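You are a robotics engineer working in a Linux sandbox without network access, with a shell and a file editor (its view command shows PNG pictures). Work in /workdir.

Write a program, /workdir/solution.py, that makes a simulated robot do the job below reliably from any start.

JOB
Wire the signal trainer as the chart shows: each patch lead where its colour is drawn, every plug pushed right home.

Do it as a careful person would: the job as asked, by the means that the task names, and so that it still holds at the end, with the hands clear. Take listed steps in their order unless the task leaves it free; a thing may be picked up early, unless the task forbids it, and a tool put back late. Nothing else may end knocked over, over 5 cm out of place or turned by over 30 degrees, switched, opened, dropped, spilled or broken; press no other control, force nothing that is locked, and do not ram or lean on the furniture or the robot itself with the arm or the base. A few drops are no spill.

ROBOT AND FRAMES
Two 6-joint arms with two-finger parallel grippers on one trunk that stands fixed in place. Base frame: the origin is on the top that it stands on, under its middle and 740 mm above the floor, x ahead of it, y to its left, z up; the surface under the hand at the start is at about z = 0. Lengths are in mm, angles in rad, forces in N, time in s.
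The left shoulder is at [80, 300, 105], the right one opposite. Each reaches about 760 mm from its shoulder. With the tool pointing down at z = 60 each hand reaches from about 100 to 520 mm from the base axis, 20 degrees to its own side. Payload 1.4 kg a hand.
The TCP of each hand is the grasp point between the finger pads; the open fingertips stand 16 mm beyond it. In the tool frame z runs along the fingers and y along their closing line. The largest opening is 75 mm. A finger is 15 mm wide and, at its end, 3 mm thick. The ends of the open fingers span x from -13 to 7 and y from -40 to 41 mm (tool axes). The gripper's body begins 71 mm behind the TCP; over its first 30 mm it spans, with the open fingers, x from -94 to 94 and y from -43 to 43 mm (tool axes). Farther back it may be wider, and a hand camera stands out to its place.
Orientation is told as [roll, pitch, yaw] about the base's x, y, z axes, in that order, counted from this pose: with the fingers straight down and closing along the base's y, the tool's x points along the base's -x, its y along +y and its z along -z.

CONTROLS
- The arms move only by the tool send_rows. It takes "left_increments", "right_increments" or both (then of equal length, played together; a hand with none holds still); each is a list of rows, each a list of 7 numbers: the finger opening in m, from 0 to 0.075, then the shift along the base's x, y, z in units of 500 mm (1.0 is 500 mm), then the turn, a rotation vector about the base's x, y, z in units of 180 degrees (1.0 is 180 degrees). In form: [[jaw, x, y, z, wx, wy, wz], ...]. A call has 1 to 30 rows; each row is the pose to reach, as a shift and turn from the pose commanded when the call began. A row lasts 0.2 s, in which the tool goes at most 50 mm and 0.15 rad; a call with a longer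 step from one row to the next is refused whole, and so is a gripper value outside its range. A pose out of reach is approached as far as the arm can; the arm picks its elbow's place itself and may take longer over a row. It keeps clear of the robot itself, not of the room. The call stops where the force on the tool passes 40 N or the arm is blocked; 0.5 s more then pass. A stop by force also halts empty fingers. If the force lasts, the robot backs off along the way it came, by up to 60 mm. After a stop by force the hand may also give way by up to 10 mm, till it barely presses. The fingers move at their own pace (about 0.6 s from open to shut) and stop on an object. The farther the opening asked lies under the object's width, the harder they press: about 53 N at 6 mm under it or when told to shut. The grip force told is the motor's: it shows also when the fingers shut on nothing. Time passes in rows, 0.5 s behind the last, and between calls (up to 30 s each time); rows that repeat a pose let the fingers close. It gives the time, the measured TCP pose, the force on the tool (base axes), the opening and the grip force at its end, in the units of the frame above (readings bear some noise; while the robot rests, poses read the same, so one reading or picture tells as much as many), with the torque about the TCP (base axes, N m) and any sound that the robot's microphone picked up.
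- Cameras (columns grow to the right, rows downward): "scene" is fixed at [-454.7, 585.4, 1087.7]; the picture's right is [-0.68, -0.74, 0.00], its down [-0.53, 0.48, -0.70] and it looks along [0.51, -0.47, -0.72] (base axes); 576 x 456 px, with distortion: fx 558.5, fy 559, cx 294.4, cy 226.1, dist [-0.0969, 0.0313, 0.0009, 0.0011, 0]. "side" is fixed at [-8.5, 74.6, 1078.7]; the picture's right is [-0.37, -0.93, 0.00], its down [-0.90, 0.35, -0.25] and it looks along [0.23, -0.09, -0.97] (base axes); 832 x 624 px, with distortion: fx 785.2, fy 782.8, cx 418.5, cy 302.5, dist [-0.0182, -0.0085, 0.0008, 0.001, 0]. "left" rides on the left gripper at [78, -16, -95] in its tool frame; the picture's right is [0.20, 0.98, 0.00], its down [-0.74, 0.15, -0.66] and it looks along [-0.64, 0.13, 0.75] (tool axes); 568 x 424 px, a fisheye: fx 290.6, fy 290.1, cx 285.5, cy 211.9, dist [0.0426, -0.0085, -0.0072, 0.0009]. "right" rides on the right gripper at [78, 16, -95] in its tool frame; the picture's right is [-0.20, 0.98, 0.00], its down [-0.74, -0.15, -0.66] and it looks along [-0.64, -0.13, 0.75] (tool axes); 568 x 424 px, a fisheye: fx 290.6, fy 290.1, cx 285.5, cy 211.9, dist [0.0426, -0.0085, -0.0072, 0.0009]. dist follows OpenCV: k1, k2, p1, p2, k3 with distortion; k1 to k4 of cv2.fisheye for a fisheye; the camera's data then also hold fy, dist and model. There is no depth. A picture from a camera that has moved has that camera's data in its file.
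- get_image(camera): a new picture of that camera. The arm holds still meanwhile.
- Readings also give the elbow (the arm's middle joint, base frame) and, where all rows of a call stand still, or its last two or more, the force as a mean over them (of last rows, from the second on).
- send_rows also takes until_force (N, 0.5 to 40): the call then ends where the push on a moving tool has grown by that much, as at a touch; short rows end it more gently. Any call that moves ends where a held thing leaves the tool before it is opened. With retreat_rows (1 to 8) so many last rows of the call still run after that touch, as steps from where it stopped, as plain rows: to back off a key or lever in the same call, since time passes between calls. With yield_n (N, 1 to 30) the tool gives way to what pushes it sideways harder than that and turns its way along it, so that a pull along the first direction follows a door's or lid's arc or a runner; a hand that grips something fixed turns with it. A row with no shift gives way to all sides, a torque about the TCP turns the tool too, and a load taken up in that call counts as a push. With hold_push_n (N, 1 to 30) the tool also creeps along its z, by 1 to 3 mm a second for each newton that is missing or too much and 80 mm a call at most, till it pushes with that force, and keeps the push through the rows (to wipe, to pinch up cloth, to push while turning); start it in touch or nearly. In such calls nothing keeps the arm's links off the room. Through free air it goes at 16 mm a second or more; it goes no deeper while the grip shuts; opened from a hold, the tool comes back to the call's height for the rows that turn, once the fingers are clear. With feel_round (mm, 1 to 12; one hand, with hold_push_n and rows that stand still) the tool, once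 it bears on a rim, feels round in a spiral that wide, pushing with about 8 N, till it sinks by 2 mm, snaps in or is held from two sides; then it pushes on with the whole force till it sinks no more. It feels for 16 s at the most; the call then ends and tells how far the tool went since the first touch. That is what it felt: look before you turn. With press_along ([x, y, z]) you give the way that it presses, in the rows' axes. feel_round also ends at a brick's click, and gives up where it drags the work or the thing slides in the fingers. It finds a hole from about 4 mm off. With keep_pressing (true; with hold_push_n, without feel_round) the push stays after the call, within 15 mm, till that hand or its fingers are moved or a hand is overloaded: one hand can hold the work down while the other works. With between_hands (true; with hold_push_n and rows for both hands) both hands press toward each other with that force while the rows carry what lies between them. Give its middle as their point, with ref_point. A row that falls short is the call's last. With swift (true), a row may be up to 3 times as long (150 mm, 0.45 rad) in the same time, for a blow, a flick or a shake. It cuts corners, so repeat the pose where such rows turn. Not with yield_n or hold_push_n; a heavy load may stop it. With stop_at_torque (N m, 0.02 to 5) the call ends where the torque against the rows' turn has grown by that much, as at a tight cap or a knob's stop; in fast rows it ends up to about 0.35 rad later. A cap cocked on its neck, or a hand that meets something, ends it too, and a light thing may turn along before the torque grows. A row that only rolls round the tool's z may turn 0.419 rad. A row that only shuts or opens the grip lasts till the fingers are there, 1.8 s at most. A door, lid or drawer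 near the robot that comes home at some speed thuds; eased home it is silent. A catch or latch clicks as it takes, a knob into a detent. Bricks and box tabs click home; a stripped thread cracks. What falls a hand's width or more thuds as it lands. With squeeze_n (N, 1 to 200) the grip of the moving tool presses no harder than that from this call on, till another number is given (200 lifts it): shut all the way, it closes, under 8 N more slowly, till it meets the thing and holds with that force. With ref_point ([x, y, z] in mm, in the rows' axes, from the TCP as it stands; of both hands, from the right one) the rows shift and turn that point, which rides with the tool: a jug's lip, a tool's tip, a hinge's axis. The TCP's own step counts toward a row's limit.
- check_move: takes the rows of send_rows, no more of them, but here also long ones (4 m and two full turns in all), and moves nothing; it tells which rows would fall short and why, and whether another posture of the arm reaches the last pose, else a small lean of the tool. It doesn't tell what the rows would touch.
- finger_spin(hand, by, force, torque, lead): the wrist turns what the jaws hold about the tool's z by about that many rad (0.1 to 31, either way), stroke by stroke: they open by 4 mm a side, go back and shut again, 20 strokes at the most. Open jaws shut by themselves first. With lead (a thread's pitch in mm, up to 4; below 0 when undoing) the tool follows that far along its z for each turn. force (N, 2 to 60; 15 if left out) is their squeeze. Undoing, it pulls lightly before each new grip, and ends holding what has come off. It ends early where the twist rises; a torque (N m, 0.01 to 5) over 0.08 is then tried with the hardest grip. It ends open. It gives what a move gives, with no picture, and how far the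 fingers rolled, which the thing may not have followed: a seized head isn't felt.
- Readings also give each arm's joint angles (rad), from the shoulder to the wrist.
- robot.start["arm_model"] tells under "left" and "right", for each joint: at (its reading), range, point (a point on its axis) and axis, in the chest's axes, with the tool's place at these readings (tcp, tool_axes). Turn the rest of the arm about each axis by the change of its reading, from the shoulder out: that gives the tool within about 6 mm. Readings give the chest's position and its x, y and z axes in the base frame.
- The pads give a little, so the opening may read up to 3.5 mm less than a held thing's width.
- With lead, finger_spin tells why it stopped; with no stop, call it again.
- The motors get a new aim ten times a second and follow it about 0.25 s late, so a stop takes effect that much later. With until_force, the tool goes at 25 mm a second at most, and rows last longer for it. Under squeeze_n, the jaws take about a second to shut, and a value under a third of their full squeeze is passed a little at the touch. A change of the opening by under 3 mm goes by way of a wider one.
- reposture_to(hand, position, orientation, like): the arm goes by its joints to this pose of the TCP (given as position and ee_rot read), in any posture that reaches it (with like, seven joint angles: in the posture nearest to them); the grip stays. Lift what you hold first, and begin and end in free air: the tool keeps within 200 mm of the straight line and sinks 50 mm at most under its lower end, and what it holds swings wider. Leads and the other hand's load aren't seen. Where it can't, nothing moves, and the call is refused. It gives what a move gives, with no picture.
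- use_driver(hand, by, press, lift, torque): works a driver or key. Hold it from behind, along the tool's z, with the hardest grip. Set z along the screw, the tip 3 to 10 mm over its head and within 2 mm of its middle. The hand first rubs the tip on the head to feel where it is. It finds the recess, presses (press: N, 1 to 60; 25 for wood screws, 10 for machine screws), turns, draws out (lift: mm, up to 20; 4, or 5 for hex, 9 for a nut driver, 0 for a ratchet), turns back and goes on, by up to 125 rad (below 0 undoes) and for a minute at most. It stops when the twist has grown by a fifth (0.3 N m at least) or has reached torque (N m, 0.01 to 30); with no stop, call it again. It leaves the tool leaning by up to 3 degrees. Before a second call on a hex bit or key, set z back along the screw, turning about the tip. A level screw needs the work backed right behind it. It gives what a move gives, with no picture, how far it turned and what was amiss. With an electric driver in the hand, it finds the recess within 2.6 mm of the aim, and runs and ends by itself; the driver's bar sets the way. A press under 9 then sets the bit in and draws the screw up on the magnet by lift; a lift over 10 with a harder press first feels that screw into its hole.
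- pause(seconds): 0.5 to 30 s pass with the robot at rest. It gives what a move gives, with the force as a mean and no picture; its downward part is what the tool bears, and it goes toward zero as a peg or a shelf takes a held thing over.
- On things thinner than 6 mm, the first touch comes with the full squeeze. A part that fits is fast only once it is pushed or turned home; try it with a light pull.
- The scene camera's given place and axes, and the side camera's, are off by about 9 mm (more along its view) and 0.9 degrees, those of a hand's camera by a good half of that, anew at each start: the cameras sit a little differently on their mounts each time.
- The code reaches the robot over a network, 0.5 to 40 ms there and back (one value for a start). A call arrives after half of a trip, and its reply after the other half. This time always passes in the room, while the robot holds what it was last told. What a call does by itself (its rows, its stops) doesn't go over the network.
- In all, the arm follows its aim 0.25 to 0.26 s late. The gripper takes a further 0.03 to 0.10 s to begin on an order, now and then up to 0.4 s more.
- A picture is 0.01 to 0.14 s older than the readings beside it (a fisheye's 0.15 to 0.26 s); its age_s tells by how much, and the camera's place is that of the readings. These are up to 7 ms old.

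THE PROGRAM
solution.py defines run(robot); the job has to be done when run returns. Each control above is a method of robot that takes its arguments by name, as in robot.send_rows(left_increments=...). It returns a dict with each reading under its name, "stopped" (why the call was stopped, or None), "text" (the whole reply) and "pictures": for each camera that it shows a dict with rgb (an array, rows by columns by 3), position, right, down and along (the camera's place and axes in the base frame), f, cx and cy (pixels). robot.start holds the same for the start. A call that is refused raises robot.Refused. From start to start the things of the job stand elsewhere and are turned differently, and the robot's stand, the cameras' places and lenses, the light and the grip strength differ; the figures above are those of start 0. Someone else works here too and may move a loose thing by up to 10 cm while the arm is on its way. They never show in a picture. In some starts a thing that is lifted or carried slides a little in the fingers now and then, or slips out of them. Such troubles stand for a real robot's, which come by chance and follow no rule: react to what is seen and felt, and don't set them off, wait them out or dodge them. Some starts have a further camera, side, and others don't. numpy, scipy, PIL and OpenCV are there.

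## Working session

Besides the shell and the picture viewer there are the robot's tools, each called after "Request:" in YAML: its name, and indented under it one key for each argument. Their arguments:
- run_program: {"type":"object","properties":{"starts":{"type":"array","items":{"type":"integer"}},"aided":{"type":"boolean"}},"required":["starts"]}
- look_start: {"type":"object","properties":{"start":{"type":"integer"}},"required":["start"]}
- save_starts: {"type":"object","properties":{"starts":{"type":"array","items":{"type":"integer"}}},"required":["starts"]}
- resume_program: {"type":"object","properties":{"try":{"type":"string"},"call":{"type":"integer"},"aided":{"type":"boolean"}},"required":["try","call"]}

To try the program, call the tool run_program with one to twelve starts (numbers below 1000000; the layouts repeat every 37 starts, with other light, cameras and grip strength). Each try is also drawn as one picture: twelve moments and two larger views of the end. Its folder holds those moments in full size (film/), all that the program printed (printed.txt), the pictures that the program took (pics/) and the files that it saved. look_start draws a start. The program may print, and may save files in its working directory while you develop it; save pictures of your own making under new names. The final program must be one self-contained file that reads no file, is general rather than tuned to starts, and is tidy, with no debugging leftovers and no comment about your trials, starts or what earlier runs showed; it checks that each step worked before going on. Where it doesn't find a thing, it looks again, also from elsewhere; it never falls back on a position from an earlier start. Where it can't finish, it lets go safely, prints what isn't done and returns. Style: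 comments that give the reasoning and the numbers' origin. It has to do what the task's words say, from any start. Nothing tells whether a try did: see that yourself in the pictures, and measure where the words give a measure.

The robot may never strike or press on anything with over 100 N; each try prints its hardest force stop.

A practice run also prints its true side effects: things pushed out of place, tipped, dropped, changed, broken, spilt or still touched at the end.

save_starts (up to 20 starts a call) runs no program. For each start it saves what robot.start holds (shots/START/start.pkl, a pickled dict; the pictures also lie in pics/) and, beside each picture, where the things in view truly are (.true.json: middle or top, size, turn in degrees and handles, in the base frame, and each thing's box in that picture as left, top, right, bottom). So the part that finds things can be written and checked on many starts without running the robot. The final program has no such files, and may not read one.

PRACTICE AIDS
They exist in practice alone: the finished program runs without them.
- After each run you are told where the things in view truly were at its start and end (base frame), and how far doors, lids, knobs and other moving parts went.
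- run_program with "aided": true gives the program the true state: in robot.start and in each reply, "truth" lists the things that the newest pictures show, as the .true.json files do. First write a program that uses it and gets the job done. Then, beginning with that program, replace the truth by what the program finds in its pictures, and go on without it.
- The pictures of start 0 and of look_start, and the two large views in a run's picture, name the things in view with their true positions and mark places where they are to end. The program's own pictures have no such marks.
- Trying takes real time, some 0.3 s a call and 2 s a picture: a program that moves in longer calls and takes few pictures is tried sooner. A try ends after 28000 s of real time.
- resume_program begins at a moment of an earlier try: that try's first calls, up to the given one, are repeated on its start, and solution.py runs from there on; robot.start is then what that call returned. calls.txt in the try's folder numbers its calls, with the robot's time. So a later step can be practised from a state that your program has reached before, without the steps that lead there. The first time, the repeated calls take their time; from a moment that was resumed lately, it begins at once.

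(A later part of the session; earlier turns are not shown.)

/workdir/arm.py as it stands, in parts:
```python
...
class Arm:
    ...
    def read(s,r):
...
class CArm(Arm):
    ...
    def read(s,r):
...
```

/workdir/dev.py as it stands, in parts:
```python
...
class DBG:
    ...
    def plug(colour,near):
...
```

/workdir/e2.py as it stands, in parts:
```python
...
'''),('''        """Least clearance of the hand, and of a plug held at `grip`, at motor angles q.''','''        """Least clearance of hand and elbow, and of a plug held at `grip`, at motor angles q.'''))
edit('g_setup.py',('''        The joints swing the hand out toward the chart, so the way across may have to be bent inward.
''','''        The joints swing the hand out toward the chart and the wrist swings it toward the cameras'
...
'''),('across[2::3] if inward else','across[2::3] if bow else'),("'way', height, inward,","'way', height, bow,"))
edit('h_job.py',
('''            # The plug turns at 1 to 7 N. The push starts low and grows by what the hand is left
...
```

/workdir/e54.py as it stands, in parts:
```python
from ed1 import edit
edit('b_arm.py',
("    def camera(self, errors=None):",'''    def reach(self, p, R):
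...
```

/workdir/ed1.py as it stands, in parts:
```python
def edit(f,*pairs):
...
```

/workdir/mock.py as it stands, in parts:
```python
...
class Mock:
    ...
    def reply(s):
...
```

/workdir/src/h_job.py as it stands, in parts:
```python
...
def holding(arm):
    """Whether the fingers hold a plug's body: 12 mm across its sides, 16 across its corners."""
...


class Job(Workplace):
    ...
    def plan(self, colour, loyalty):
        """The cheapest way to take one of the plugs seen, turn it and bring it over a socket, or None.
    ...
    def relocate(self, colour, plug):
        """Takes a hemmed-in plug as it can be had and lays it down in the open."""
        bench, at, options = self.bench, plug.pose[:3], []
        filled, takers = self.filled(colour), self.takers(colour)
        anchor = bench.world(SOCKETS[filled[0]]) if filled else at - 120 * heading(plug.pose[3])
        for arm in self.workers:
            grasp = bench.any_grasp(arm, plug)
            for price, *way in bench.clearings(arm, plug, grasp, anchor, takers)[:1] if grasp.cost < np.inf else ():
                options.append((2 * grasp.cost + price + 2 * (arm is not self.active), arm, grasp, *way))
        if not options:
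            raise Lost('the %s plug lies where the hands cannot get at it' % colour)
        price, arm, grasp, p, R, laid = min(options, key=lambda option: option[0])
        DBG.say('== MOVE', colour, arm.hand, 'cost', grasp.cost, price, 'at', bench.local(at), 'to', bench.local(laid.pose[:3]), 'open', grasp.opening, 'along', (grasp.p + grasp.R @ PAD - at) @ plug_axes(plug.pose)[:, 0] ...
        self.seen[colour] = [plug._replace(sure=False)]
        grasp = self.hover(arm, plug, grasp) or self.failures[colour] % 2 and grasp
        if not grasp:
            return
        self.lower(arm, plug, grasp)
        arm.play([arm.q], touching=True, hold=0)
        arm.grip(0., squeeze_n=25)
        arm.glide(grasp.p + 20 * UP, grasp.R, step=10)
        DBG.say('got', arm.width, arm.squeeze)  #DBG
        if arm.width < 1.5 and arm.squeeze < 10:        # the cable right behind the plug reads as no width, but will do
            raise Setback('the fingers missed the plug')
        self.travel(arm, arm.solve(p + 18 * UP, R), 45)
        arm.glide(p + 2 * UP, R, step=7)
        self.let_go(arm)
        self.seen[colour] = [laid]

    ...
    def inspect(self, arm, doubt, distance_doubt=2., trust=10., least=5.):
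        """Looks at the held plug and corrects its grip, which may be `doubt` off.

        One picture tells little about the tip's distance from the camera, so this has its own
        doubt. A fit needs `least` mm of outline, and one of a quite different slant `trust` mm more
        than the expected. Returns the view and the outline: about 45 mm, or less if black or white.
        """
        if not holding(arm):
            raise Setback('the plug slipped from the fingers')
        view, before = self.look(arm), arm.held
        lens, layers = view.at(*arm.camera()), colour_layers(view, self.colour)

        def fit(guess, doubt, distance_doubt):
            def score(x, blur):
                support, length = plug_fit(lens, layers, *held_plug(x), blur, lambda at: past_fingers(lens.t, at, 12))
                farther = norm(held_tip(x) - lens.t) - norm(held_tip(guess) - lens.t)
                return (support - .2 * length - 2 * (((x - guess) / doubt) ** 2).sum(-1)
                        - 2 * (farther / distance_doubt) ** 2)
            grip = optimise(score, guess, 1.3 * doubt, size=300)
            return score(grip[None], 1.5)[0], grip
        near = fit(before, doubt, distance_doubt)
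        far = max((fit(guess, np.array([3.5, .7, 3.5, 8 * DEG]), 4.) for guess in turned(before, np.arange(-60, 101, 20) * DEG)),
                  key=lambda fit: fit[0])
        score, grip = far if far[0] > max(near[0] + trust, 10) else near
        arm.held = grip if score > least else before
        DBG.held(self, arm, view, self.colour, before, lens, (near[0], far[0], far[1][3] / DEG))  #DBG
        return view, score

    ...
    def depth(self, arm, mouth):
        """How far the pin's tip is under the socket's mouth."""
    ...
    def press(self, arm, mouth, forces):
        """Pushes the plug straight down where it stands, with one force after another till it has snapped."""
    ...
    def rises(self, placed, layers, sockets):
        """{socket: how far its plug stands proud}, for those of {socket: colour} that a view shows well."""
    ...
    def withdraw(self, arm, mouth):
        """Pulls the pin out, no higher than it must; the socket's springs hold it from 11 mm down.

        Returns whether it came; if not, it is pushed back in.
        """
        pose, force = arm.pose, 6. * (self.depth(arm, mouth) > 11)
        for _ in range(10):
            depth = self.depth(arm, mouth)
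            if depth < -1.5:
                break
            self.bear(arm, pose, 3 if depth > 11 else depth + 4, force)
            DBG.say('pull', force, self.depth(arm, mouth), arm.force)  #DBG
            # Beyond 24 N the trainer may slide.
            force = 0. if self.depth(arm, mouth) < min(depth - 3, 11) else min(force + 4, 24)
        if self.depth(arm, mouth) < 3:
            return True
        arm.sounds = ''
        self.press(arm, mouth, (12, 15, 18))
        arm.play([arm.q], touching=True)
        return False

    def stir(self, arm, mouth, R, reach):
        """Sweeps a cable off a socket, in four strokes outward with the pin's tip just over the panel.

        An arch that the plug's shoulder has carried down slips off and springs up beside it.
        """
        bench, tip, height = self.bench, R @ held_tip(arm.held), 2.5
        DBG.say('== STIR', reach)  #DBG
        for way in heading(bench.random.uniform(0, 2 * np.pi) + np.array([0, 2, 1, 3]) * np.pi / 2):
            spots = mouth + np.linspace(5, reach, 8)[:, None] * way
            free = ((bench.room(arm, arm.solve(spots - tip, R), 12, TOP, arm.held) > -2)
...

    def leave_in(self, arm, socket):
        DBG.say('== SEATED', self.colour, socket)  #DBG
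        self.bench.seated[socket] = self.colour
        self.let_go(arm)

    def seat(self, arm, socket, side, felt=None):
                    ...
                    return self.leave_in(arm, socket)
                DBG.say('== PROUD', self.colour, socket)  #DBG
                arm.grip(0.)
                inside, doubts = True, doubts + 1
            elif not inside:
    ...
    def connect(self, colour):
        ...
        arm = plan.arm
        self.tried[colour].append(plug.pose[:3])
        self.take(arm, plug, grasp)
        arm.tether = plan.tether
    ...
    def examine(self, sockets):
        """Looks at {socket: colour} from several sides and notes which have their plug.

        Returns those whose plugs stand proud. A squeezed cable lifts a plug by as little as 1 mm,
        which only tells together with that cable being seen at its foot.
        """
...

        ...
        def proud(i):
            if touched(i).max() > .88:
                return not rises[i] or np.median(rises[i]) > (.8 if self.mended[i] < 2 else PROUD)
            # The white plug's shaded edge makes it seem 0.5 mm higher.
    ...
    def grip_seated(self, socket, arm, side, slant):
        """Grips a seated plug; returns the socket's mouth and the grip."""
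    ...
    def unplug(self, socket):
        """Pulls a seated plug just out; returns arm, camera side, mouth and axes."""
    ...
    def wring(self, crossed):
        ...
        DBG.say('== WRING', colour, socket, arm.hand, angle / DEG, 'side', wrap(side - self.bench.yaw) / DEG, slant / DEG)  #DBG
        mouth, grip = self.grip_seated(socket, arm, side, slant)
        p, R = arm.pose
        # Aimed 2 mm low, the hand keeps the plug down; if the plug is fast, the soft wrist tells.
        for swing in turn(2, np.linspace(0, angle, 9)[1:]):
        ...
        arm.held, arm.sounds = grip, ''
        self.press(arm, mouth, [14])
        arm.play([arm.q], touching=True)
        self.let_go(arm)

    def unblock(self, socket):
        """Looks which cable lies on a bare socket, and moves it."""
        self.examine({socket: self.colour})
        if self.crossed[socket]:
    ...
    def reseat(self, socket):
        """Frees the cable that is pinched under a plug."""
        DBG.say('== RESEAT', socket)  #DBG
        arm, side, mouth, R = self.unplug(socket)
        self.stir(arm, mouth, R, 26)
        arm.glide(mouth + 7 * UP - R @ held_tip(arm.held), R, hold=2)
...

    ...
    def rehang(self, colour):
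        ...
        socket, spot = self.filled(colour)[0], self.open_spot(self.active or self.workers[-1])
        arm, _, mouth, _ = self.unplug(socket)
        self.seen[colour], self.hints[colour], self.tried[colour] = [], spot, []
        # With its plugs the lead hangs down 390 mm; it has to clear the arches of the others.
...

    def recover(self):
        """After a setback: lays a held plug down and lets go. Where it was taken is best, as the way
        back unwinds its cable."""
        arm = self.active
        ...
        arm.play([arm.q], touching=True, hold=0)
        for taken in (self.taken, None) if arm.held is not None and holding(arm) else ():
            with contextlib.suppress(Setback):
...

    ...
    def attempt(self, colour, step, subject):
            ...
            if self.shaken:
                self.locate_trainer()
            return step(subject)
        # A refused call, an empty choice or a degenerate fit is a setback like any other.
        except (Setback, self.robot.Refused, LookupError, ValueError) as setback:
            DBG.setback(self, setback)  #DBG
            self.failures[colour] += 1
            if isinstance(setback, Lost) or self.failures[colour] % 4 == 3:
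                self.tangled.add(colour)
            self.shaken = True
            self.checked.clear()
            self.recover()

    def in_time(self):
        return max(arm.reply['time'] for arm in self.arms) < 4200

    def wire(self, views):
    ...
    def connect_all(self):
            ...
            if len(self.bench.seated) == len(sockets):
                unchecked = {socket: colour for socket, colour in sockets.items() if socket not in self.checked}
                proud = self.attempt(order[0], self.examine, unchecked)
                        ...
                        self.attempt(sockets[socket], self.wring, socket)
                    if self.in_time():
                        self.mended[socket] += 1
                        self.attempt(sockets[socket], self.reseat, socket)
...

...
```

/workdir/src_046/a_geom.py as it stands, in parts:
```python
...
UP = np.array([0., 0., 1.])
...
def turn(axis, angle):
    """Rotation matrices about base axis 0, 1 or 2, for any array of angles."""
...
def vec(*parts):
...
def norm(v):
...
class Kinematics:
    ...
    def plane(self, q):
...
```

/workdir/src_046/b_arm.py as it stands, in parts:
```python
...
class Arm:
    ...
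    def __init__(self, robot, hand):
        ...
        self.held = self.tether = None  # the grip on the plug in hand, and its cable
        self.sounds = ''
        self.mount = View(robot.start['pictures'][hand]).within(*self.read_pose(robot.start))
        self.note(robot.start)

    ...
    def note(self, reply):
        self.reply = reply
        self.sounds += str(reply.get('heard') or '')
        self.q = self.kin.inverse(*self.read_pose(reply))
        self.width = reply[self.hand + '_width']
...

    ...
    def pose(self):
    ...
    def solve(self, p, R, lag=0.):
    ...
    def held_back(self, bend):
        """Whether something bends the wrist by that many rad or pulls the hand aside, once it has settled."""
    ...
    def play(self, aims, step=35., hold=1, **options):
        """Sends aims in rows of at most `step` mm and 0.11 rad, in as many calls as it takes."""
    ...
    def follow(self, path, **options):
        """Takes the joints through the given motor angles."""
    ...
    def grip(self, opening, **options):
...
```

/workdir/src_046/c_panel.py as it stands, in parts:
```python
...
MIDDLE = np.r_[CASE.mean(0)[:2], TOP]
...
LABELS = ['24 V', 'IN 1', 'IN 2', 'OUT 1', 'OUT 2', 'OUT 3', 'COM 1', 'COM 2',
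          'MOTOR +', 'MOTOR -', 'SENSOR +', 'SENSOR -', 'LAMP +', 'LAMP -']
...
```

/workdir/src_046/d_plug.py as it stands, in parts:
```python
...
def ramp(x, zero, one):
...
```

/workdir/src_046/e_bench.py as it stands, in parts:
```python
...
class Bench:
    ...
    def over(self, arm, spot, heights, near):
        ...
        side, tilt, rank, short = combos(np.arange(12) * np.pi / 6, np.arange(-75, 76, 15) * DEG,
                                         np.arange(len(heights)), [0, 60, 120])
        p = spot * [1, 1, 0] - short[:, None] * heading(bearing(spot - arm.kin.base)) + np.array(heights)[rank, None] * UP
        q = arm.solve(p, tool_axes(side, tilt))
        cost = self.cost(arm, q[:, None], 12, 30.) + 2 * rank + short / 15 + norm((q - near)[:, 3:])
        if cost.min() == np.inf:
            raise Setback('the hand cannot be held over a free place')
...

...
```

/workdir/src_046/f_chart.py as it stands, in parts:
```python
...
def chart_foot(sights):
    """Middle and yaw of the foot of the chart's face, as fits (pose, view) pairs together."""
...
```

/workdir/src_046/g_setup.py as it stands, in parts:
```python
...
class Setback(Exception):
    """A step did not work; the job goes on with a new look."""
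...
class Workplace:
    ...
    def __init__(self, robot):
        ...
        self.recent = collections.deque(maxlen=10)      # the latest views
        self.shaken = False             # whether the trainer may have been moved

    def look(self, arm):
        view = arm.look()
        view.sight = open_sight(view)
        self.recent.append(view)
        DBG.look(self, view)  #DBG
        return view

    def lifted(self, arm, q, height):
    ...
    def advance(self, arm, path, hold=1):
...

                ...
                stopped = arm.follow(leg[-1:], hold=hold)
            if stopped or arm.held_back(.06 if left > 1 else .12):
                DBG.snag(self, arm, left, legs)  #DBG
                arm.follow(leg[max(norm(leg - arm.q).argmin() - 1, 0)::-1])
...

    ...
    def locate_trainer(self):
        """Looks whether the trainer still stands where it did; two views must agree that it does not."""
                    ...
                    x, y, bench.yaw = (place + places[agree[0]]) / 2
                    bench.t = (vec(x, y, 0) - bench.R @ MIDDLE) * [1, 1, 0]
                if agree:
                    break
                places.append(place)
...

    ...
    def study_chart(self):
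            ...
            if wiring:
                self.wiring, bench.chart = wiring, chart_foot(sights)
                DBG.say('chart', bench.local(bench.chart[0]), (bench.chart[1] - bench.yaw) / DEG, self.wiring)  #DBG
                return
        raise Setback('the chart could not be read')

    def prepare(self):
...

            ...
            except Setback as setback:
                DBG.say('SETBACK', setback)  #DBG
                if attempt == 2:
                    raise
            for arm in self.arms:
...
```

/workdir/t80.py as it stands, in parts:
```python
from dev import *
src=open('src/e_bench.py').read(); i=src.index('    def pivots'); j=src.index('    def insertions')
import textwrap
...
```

View /workdir/v/a.png

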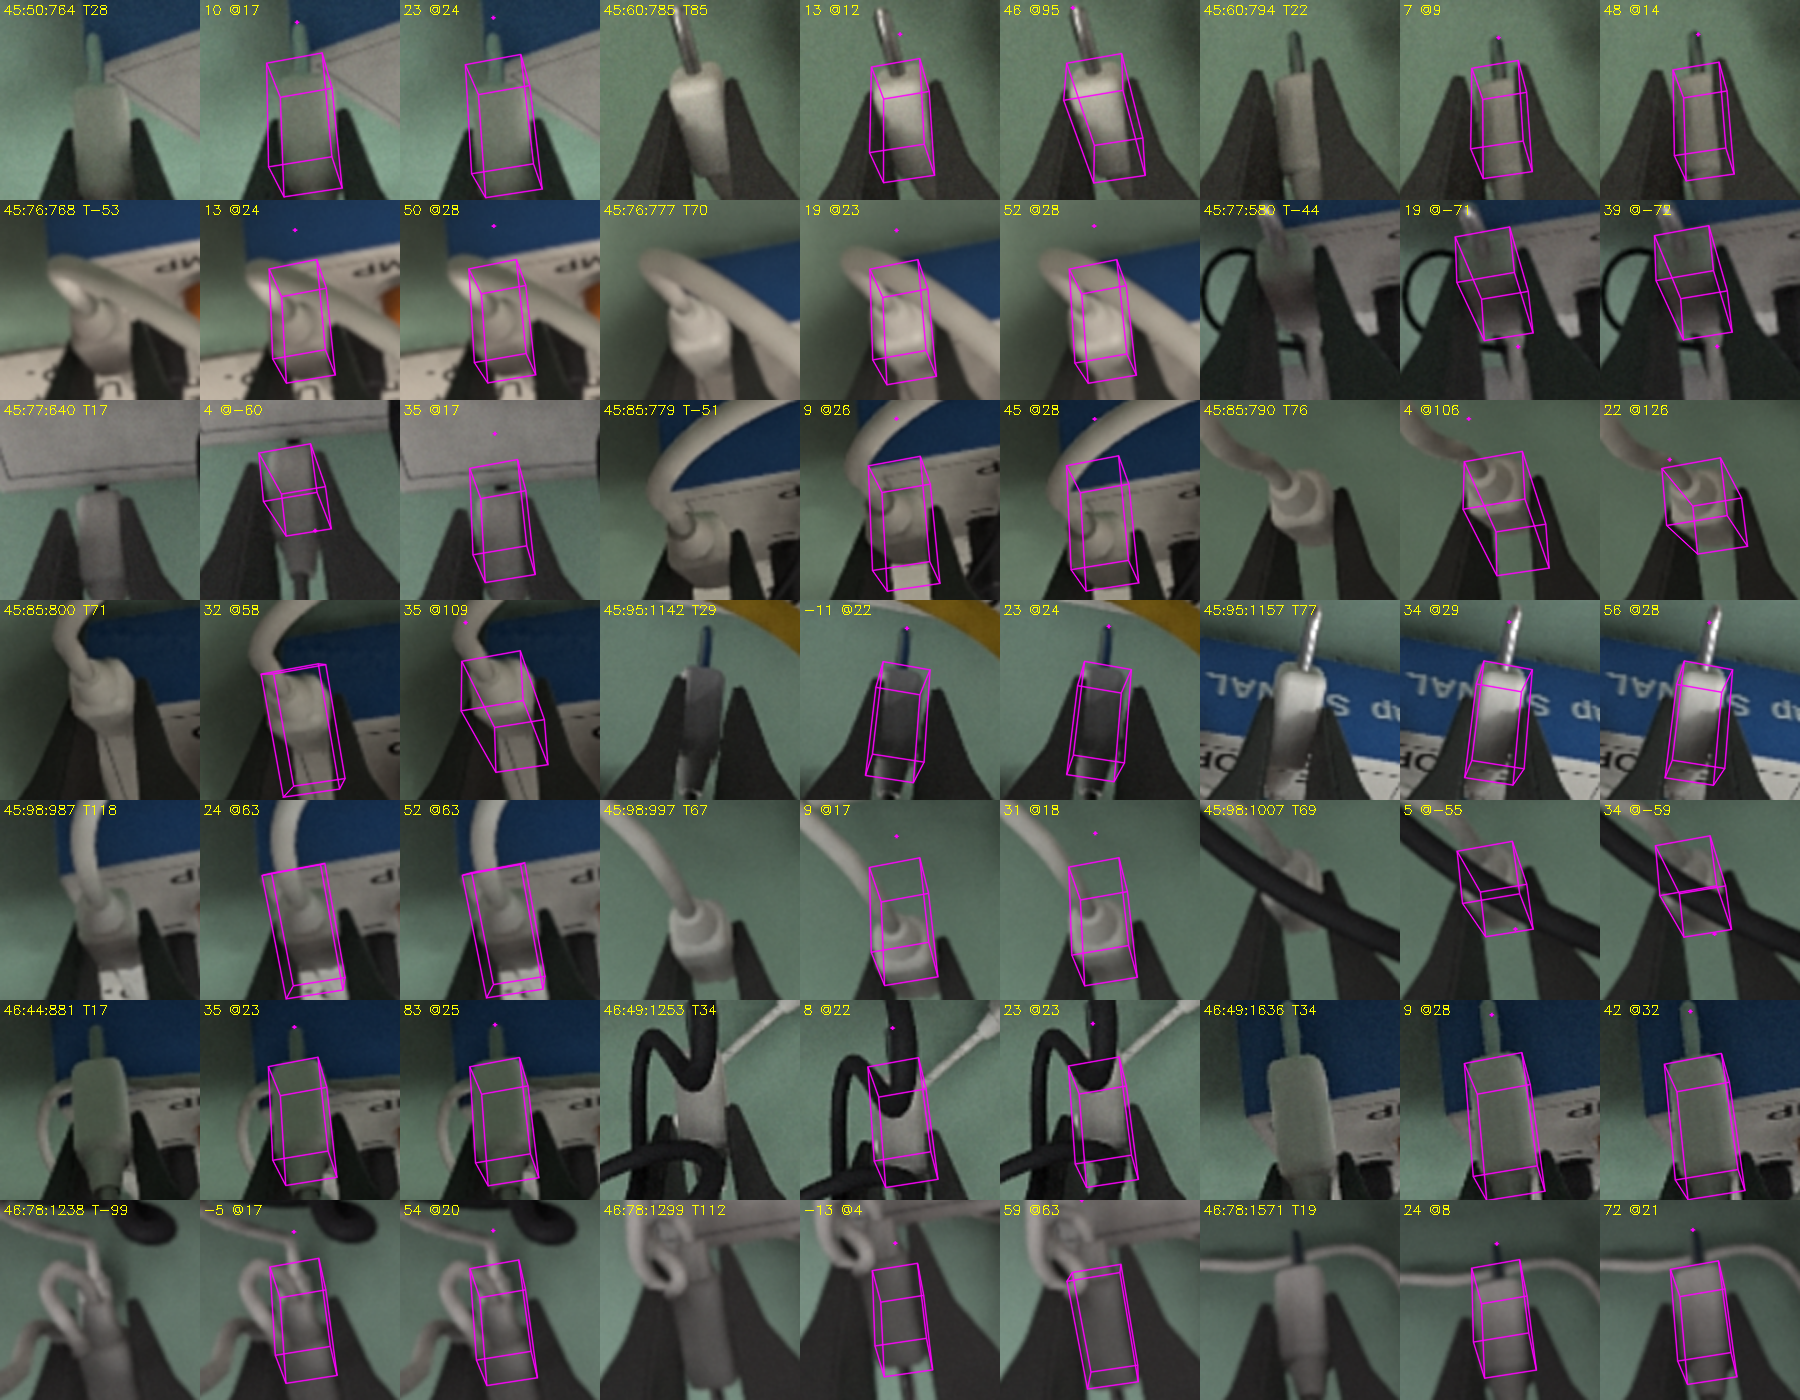

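```bash
cd /workdir; python3 - <<'E'
import glob,re
for f in sorted(glob.glob('runs/04[3-6]_start*/log.txt')):
    L=open(f,errors='ignore').read().splitlines()
    for i,l in enumerate(L):
        if 'heard pop' in l and not ' pull ' in L[i+1]:
            print(f[5:-8],'|',' ; '.join(re.sub(r'\s+',' ',x)[:48] for x in L[i-2:i+3]))
E
sed -n 1,40p src/a_geom.py; cat mock.py | head -80
```

```text
045_start77 | [640] held [-1.3 0. 20.2] 16 -> [-1.3 0. 20.2] 1 ; [640] travel right way 135 0 to [-163.8 -94.5 73 ; [641] heard pop ; [644] == SNAG 2 4 [ 89. 158. 149. 67. 114. 45.]  ; [646] outside
046_start63 | [1183] == RESEAT 11 ; [1183] travel right way 165 0 to [-67.9 -17.4 12 ; [1184] heard pop ; [1188] sight 11 tip-hole [ 0.8 1.2 62.3] mouth-k ; [1189] about it [-1.5 -1.1 0.1] [1.4 1.9 4.8]
import collections
import contextlib
import copy
import itertools

import cv2
import numpy as np
from scipy import ndimage
from scipy.optimize import least_squares
from scipy.spatial.transform import Rotation

UP = np.array([0., 0., 1.])
DOWN = np.diag([-1., 1., -1.])      # tool axes at roll = pitch = yaw = 0
DEG = np.pi / 180


# ---------------------------------------------------------------- geometry

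def turn(axis, angle):
    """Rotation matrices about base axis 0, 1 or 2, for any array of angles."""
    angle = np.asarray(angle, float)
    i, j = (axis + 1) % 3, (axis + 2) % 3
    R = np.zeros(angle.shape + (3, 3))
    R[..., axis, axis] = 1
    R[..., i, i] = R[..., j, j] = np.cos(angle)
    R[..., j, i] = np.sin(angle)
    R[..., i, j] = -np.sin(angle)
    return R


def exp_rot(v):
    """Rotation matrices for any array of rotation vectors."""
    cross, angle = np.cross(np.eye(3), np.asarray(v, float)[..., None, :]), norm(v)[..., None, None] / np.pi
    return np.eye(3) + np.sinc(angle) * cross + np.sinc(angle / 2) ** 2 / 2 * cross @ cross


def log_rot(R):
    return Rotation.from_matrix(R).as_rotvec()


from dev import *
import sys,tempfile
class Mock:
    class Refused(Exception): pass
    def __init__(s,W,start,pics):
        s.start=start; s.W=W; s.pics=pics; s.cmd={a.hand:a.kin.forward(a.q+a.lag) for a in W.arms}; s.q={a.hand:a.q.copy() for a in W.arms}; s.w={a.hand:24. for a in W.arms}; s.t=0; s.K={a.hand:a.kin for a in W.arms}; s.heard=''
    def reply(s):
        r=dict(stopped=None,text='',time=s.t,heard=s.heard)
        for h in s.q:
            p,R=s.K[h].forward(s.q[h]); r[h+'_position']=p; r[h+'_ee_rot']=Rotation.from_matrix(R@DOWN).as_euler('xyz'); r[h+'_width']=s.w[h]; r[h+'_force']=[0,0,0]; r[h+'_finger_force']=4
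        return r
    def send_rows(s,**k):
        h='left' if 'left_increments' in k else 'right'; rows=np.array(k[h+'_increments']); p0,R0=s.cmd[h]; assert 1<=len(rows)<=30
        lp,lR=p0,R0
        for r in rows:
            p,R=p0+500*r[1:4],exp_rot(r[4:]*np.pi)@R0; assert norm(p-lp)<50 and norm(log_rot(R@lR.T))<.15,(norm(p-lp),norm(log_rot(R@lR.T))); lp,lR=p,R
            a=s.K[h].inverse(p,R); s.q[h]=np.clip(s.q[h],a-PLAY,a+PLAY)
        s.cmd[h]=p,R; s.w[h]=r[0]*1e3 if r[0]>0 else 11.5; s.t+=.2*len(rows)+.5
        return s.reply()
    def get_image(s,camera):
        r=s.reply(); r['pictures']={camera:s.pics[camera]}; return r
def mocked(run,ck,start):
    W=load_ck(f'/workdir/runs/{run}/ck_{ck}.pkl'); st=pickle.load(open(f'/workdir/shots/{start}/start.pkl','rb'))
    pics=dict(st['pictures']); os.makedirs('/tmp/mock',exist_ok=True); os.chdir('/tmp/mock'); open('log.txt','w'); open('data.pkl','w')
    M=Mock(W,st,pics); W.robot=DBG.begin(M)
    for a in W.arms: a.robot=W.robot
    return W,M
```

```bash
cd /workdir; python3 - <<'E'
from ed1 import edit
edit('b_arm.py',
("        self.sounds = ''\n        self.mount","        self.sounds = ''\n        self.pops = 0                   # plugs that were heard to leave their sockets\n        self.mount"),
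("        self.sounds += str(reply.get('heard') or '')\n","        heard = str(reply.get('heard') or '')\n        self.sounds += heard\n        self.pops += 'pop' in heard\n"))
edit('e_bench.py',
("np.arange(len(heights)), [0, 60, 120])","np.arange(len(heights)), [-60, 0, 60, 120])"),
("        cost = self.cost(arm, q[:, None], 12, 30.) + 2 * rank + short / 15 + norm((q - near)[:, 3:])\n",
"""        # With the wrist right over the arm's base, the joints' friction would pass for a strong pull.
        cost = (self.cost(arm, q[:, None], 12, 30.) + 2 * rank + abs(short) / 15 + norm((q - near)[:, 3:])
                + 10 * ramp(arm.kin.plane(q)[0].real[:, 3], 115, 70))
"""))
edit('g_setup.py',
("        self.shaken = False             # whether the trainer may have been moved\n",
"""        self.shaken = False             # whether the trainer may have been moved
        self.unplugged = False          # whether a seated plug may have been pulled out by mistake

    def clock(self):
        return max(arm.reply['time'] for arm in self.arms)

    def tell(self, news):
        print('%5.0f s  %s' % (self.clock(), news))
"""),
("            if stopped or arm.held_back(.06 if left > 1 else .12):\n","            if stopped or arm.pops or arm.held_back(.06 if left > 1 else .12):\n                self.tell('the %s hand is caught%s' % (arm.hand, ' and has pulled a plug out' * bool(arm.pops)))\n"),
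("                self.shaken = True\n                return left\n","                self.shaken, self.unplugged, arm.pops = True, self.unplugged or bool(arm.pops), 0\n                return left\n"),
("                    bench.t = (vec(x, y, 0) - bench.R @ MIDDLE) * [1, 1, 0]\n","                    bench.t = (vec(x, y, 0) - bench.R @ MIDDLE) * [1, 1, 0]\n                    self.tell('the trainer stands %.0f mm from where it was' % norm((x, y) - places[0][:2]))\n"),
("                self.wiring, bench.chart = wiring, chart_foot(sights)\n","                self.wiring, bench.chart = wiring, chart_foot(sights)\n                self.tell('the chart shows ' + '; '.join('%s: %s to %s' % (colour, LABELS[a], LABELS[b])\n                                                         for colour, (a, b) in wiring.items()))\n"),
("                DBG.say('SETBACK', setback)  #DBG\n","                DBG.say('SETBACK', setback)  #DBG\n                self.tell(setback)\n"))
edit('h_job.py',
("far[0] > max(near[0] + trust, 10)","far[0] > max(near[0] + trust, 15)"),
("        price, arm, grasp, p, R, laid = min(options, key=lambda option: option[0])\n","        _, arm, grasp, p, R, laid = min(options, key=lambda option: option[0])\n        self.tell('laying a hemmed-in %s plug in the open' % colour)\n"),
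("grasp.cost, price, 'at'","grasp.cost, 'at'"),
("        pose, force = arm.pose, 6. * (self.depth(arm, mouth) > 11)\n","        pose, force, pops = arm.pose, 6. * (self.depth(arm, mouth) > 11), arm.pops\n"),
("        if self.depth(arm, mouth) < 3:\n            return True\n","        arm.pops = pops                 # this plug was meant to come out\n        if self.depth(arm, mouth) < 3:\n            return True\n"),
("        DBG.say('== STIR', reach)  #DBG\n","        DBG.say('== STIR', reach)  #DBG\n        self.tell('sweeping the socket clear')\n"),
("        self.bench.seated[socket] = self.colour\n","        self.tell('the %s plug is in %s' % (self.colour, LABELS[socket]))\n        self.bench.seated[socket] = self.colour\n"),
("                DBG.say('== PROUD', self.colour, socket)  #DBG\n","                DBG.say('== PROUD', self.colour, socket)  #DBG\n                self.tell('the plug has snapped in but stands proud')\n"),
("        self.tried[colour].append(plug.pose[:3])\n","        self.tell('taking a %s plug for %s with the %s hand' % (colour, LABELS[plan.socket], arm.hand))\n        self.tried[colour].append(plug.pose[:3])\n"),
("""A squeezed cable lifts a plug by as little as 1 mm,
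        which only tells together with that cable being seen at its foot.""","""A squeezed cable lifts a plug by as little as 1.5 mm,
        which tells more surely together with that cable being seen at its foot."""),
("np.median(rises[i]) > (.8 if self.mended[i] < 2 else PROUD)","np.median(rises[i]) > PROUD - .1"),
("        mouth, grip = self.grip_seated(socket, arm, side, slant)\n        p, R = arm.pose\n","        self.tell('turning the %s plug in %s, whose cable lies on %s' % (colour, LABELS[socket], LABELS[crossed]))\n        mouth, grip = self.grip_seated(socket, arm, side, slant)\n        p, R = arm.pose\n"),
("        self.press(arm, mouth, [14])\n        arm.play([arm.q], touching=True)\n","""        self.press(arm, mouth, [14])
        arm.play([arm.q], touching=True)
        # Just over the plug's body the open hand turns back, or the cable would stay wound about a finger.
        arm.grip(24., squeeze_n=200)
        swings = turn(2, np.linspace(twists[-1] - twists[-2], 0, 9))
        arm.follow(arm.solve(mouth + swings @ (p - mouth) + 25 * UP, swings @ R), step=12)
"""),
("        DBG.say('== RESEAT', socket)  #DBG\n","        DBG.say('== RESEAT', socket)  #DBG\n        self.tell('the plug in %s stands proud; seating it anew' % LABELS[socket])\n"),
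("        arm, _, mouth, _ = self.unplug(socket)\n","        self.tell('laying the %s lead out anew' % colour)\n        arm, _, mouth, _ = self.unplug(socket)\n"),
("if arm.held is not None and holding(arm) else ():","if arm.held is not None else ():"),
('''lays a held plug down and lets go. Where it was taken is best, as the way
        back unwinds its cable."""''','''lays the lead down and lets go. Where it was taken is best, as the way back
        unwinds its cable. A plug that has slipped may still hang from the fingers by its cable."""'''),
("                self.locate_trainer()\n            return step(subject)\n","""                self.locate_trainer()
            if self.unplugged:
                self.unplugged = False
                self.examine(dict(self.bench.seated))
            result = step(subject)
            if self.unplugged:
                raise Setback('a seated plug has come out')
            return result
"""),
("            self.failures[colour] += 1\n","            self.tell('%s lead: %s' % (colour, setback))\n            self.failures[colour] += 1\n"),
("        return max(arm.reply['time'] for arm in self.arms) < 4200\n","        \"\"\"The job takes about 20 minutes; after 70 it is given up.\"\"\"\n        return self.clock() < 4200\n"),
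("                unchecked = {","                self.tell('examining the plugs')\n                unchecked = {"),
("                    if self.in_time():\n                        self.mended","                    if socket in self.bench.seated and self.in_time():\n                        self.mended"),
)
E
cat src/a_geom.py | sed -n 40,230p; cat src/c_panel.py | sed -n 1,40p
```

```text
def inv(R):
    return np.swapaxes(R, -1, -2)


def apply(R, v):
    return (R @ np.asarray(v, float)[..., None])[..., 0]


def vec(*parts):
    return np.stack(np.broadcast_arrays(*parts), -1).astype(float)


def norm(v):
    return np.linalg.norm(v, axis=-1)


def unit(v):
    return v / (norm(v)[..., None] + 1e-12)


def heading(angle):
    return vec(np.cos(angle), np.sin(angle), 0)


def bearing(v):
    return np.arctan2(v[..., 1], v[..., 0])


def wrap(angle):
    return (angle + np.pi) % (2 * np.pi) - np.pi


def combos(*axes):
    """Every combination of the given values, as one flat array for each axis."""
    return [a.ravel() for a in np.meshgrid(*axes, indexing='ij')]


def tool_axes(side, tilt):
    """Tool with its camera side toward the bearing `side`; tilt > 0 lifts that side."""
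    return turn(2, np.asarray(side) + np.pi) @ turn(1, tilt) @ DOWN


class Kinematics:
    """Closed-form model of an arm: a yaw joint, three parallel pitch joints, two wrist joints."""
    USED = [0, 1, 3, 4, 5, 6]           # the third of the seven listed joints is fixed

    def __init__(self, start, hand):
        model, chest = start['arm_model'][hand], np.array(start['chest position'])
        at, self.range, points, axes = (np.array(model[k], float)[self.USED]
                                        for k in ('at', 'range', 'point', 'axis'))
        self.range[0] = np.sort(self.range[0] * np.sign(axes[0, 2]))    # the left yaw reads mirrored
        self.range[2, 0] = max(self.range[2, 0], .6)                    # a nearly stretched arm is limp
        # Turn the model to the posture with the upper arm upright and the tool straight down.
        chain = np.vstack([points, model['tcp']]) + chest
        change = np.array([0, 0, 1, 1, 1, 0]) * np.pi / 2 - at
        for i in range(5, -1, -1):
            chain[i + 1:] = (chain[i + 1:] - chain[i]) @ exp_rot(unit(axes[i]) * change[i]).T + chain[i]
        self.base = chain[0] * [1, 1, 0]
        wrist = vec(chain[5, 0], self.base[1], chain[4, 2])
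        self.wrist = DOWN @ (wrist - chain[6])
        # Links in the arm's plane, as complex numbers (outward + i * up).
        self.links = np.diff(np.vstack([self.base, chain[1:4], wrist]) @ [1, 0, 1j])

    def plane(self, q):
        pitch = np.cumsum(q[..., :4] * [0, 1, 1, 1], -1) - np.array([0, 0, .5, 1]) * np.pi
        return np.cumsum(self.links * np.exp(-1j * pitch), -1), pitch[..., 3]

    def joints(self, q):
        """Places of shoulder, elbow, wrist pitch joint and wrist centre."""
        c = self.plane(q)[0]
        return self.base + c.real[..., None] * heading(q[..., :1]) + c.imag[..., None] * UP

    def forward(self, q):
        R = (turn(2, q[..., 0]) @ turn(1, self.plane(q)[1]) @ turn(0, np.pi / 2 - q[..., 4])
             @ turn(2, -q[..., 5]) @ DOWN)
        return self.joints(q)[..., 3, :] - R @ self.wrist, R

    def inverse(self, p, R):
        w = p + R @ self.wrist - self.base
        yaw = bearing(w)
        M = turn(2, -yaw) @ R @ DOWN
        pitch = np.arctan2(M[..., 0, 2], M[..., 2, 2])
        shoulder, upper, fore, last = self.links
        c = np.hypot(w[..., 0], w[..., 1]) + 1j * w[..., 2] - shoulder - last * np.exp(-1j * pitch)
        bend = np.arccos(np.clip((abs(c) ** 2 - abs(upper) ** 2 - abs(fore) ** 2)
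                                 / (2 * abs(upper * fore)), -1, 1))
        lean = np.angle((abs(upper) + abs(fore) * np.exp(-1j * bend)) * upper / c)
        elbow = bend + np.angle(fore / upper) + np.pi / 2
        return vec(yaw, lean, elbow, pitch + np.pi - lean - elbow,
                   np.pi / 2 + np.arcsin(np.clip(M[..., 1, 2], -1, 1)),
                   -np.arctan2(M[..., 1, 0], M[..., 1, 1]))

    def margin(self, q):
        """Distance (rad) to the nearest joint limit."""
        return np.minimum(q - self.range[:, 0], self.range[:, 1] - q).min(-1)

    def limited(self, q):
        return np.clip(q, self.range[:, 0] + .03, self.range[:, 1] - .03)

    def jacobian(self, q, point):
        """Motion (m/rad) of a point of the tool for each joint."""
        p, R = self.forward(q + 1e-4 * np.eye(7, 6))
        moved = p + R @ point
        return (moved[:6] - moved[6]).T * 10

    def gravity(self, q):
        """Rough weight torques (N m), from lumped masses (kg) along a light arm."""
        def energy(q):
            z = self.plane(q)[0].imag
            p, R = self.forward(q)
            return (z @ [.75, 1.25, .95, .4] + .7 * (p + R @ [-40, 0, -110])[..., 2]) * 9.81e-3
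        e = energy(q[..., None, :] + 1e-4 * np.eye(7, 6))
        return (e[..., 6:] - e[..., :6]) / 1e-4


class View:
    """A picture with its lens and its place; the columns of R are right, down and along."""

    def __init__(self, picture, t=None, R=None):
        self.picture, self.rgb = picture, picture['rgb']
        self.t = np.array(picture['position'], float) if t is None else t
        self.R = R if R is not None else Rotation.from_matrix(
            np.array([picture[k] for k in ('right', 'down', 'along')]).T).as_matrix()
        self.focal = np.array([picture['f'], picture.get('fy', picture['f'])])
        self.centre = np.array([picture['cx'], picture['cy']])
        self.dist = np.array(picture.get('dist', np.zeros(5)), float)
        self.fisheye = picture.get('model') == 'fisheye'

    def at(self, t, R):
        view = copy.copy(self)
        view.t, view.R = t, R
        return view

    def within(self, t, R):
        """The same view, told in the frame that stands at (t, R)."""
        return self.at(R.T @ (self.t - t), R.T @ self.R)

    def lens(self, c):
        """Pixels of points in camera axes; points far outside the lens's field land off the picture."""
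        x, y, z = c[..., 0], c[..., 1], c[..., 2]
        r = np.hypot(x, y) + 1e-9
        angle = np.arctan2(r, z)
        if self.fisheye:
            gain = angle * np.polyval(np.r_[self.dist[3::-1], 1], angle * angle) / r
            flat = np.where((angle < 1.25)[..., None], c[..., :2] * gain[..., None], 9)
        else:
            k1, k2, p1, p2, k3 = self.dist
            x, y = x / np.maximum(z, 1), y / np.maximum(z, 1)
            r2 = x * x + y * y
            gain = 1 + r2 * (k1 + r2 * (k2 + r2 * k3))
            flat = np.where((angle < .85)[..., None],
                            vec(x * gain + 2 * p1 * x * y + p2 * (r2 + 2 * x * x),
                                y * gain + 2 * p2 * x * y + p1 * (r2 + 2 * y * y)), 9)
        return flat * self.focal + self.centre

    def project(self, points):
        return self.lens((points - self.t) @ self.R)

    def ray(self, uv):
        flat = (np.asarray(uv, float) - self.centre) / self.focal
        if self.fisheye:
            angle = r = norm(flat)
            for _ in range(8):
                angle = r / np.polyval(np.r_[self.dist[3::-1], 1], np.minimum(angle, 1.25) ** 2)
            c = np.concatenate([unit(flat) * np.sin(angle)[..., None], np.cos(angle)[..., None]], -1)
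        else:
            flat = cv2.undistortPoints(flat.reshape(-1, 1, 2), np.eye(3), self.dist).reshape(flat.shape)
            c = unit(vec(flat[..., 0], flat[..., 1], 1))
        return c @ self.R.T

    def on_plane(self, uv, z):
        ray = self.ray(uv)
        return self.t + ray * (z - self.t[2]) / ray[..., 2:]


def sample(image, uv):
    """Bilinear values of an image at any array of pixels; 0 outside."""
    flat = uv.reshape(-1, 2).astype(np.float32)
    n = len(flat)
    flat = np.pad(flat, ((0, -n % 1024), (0, 0))).reshape(-1, 1024, 2)
    values = cv2.remap(image, flat, None, cv2.INTER_LINEAR)
    return values.reshape((-1,) + image.shape[2:])[:n].reshape(uv.shape[:-1] + image.shape[2:])


def grid(x0, x1, y0, y1, step, z=0.):
    return vec(np.arange(x0, x1, step)[:, None], np.arange(y0, y1, step), z)


# ---------------------------------------------------------------- the trainer's panel

# The trainer's frame stands on the table under the middle of the controller's row of sockets,
# x toward the chart, y to the left. Its sizes were measured with the calibrated hand cameras.
TOP = 51.
CASE = np.array([[-129., -143.5, 0.], [38.5, 143.5, TOP]])
MIDDLE = np.r_[CASE.mean(0)[:2], TOP]
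SOCKETS = np.array([[0, 122.5 - 35 * i, TOP] for i in range(8)]
                   + [[-66.9, y, TOP] for y in (114, 76, 19, -19, -76, -114)])
LABELS = ['24 V', 'IN 1', 'IN 2', 'OUT 1', 'OUT 2', 'OUT 3', 'COM 1', 'COM 2',
          'MOTOR +', 'MOTOR -', 'SENSOR +', 'SENSOR -', 'LAMP +', 'LAMP -']
KNOBS = np.array([[-100., 95.], [-100., 0.], [-100., -95.]])    # motor, sensor and lamp, 25 mm high
COLLARS = 'rggyyykkrkrkrk'
COLLAR_RADIUS = 7.1
# How a collar darkens the white panel, as a direction in log RGB.
COLLAR_TINTS = {'r': (.13, .7, .7), 'g': (.72, .36, .6), 'y': (.02, .2, .98), 'k': (.58, .58, .58)}


def collar_maps(plan, step):
    """For each collar colour, how much each spot of a plan view looks like such a socket."""
    plan = np.log(plan.astype(np.float32) + 12)
    n = int(13 / step) + 1
    x, y = np.mgrid[-n:n + 1, -n:n + 1] * step
    r, contrast = np.hypot(x, y), []
    for k in range(6):
        sector = np.cos(np.arctan2(y, x) - k * np.pi / 3) > .8
        inner, outer = sector & (r > 2.9) & (r < 6.7), sector & (r > 9.3) & (r < 12.5)
        contrast.append(cv2.filter2D(plan, -1, outer / outer.sum() - inner / inner.sum()))
    contrast = np.array(contrast)
    all_round = np.clip(np.sort(contrast[..., 2], 0)[:3].mean(0) / .45, 0, 1)
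    tint = unit(np.median(contrast, 0))
    return {k: (all_round * np.clip(1 - norm(tint - v) / .55, 0, 1)).astype(np.float32)
            for k, v in COLLAR_TINTS.items()}


def search_panel(view, area, step, yaws):
    """Best (score, x, y, yaw) of the socket pattern within area = (x0, x1, y0, y1)."""
    spots = grid(*area, step, TOP)
```

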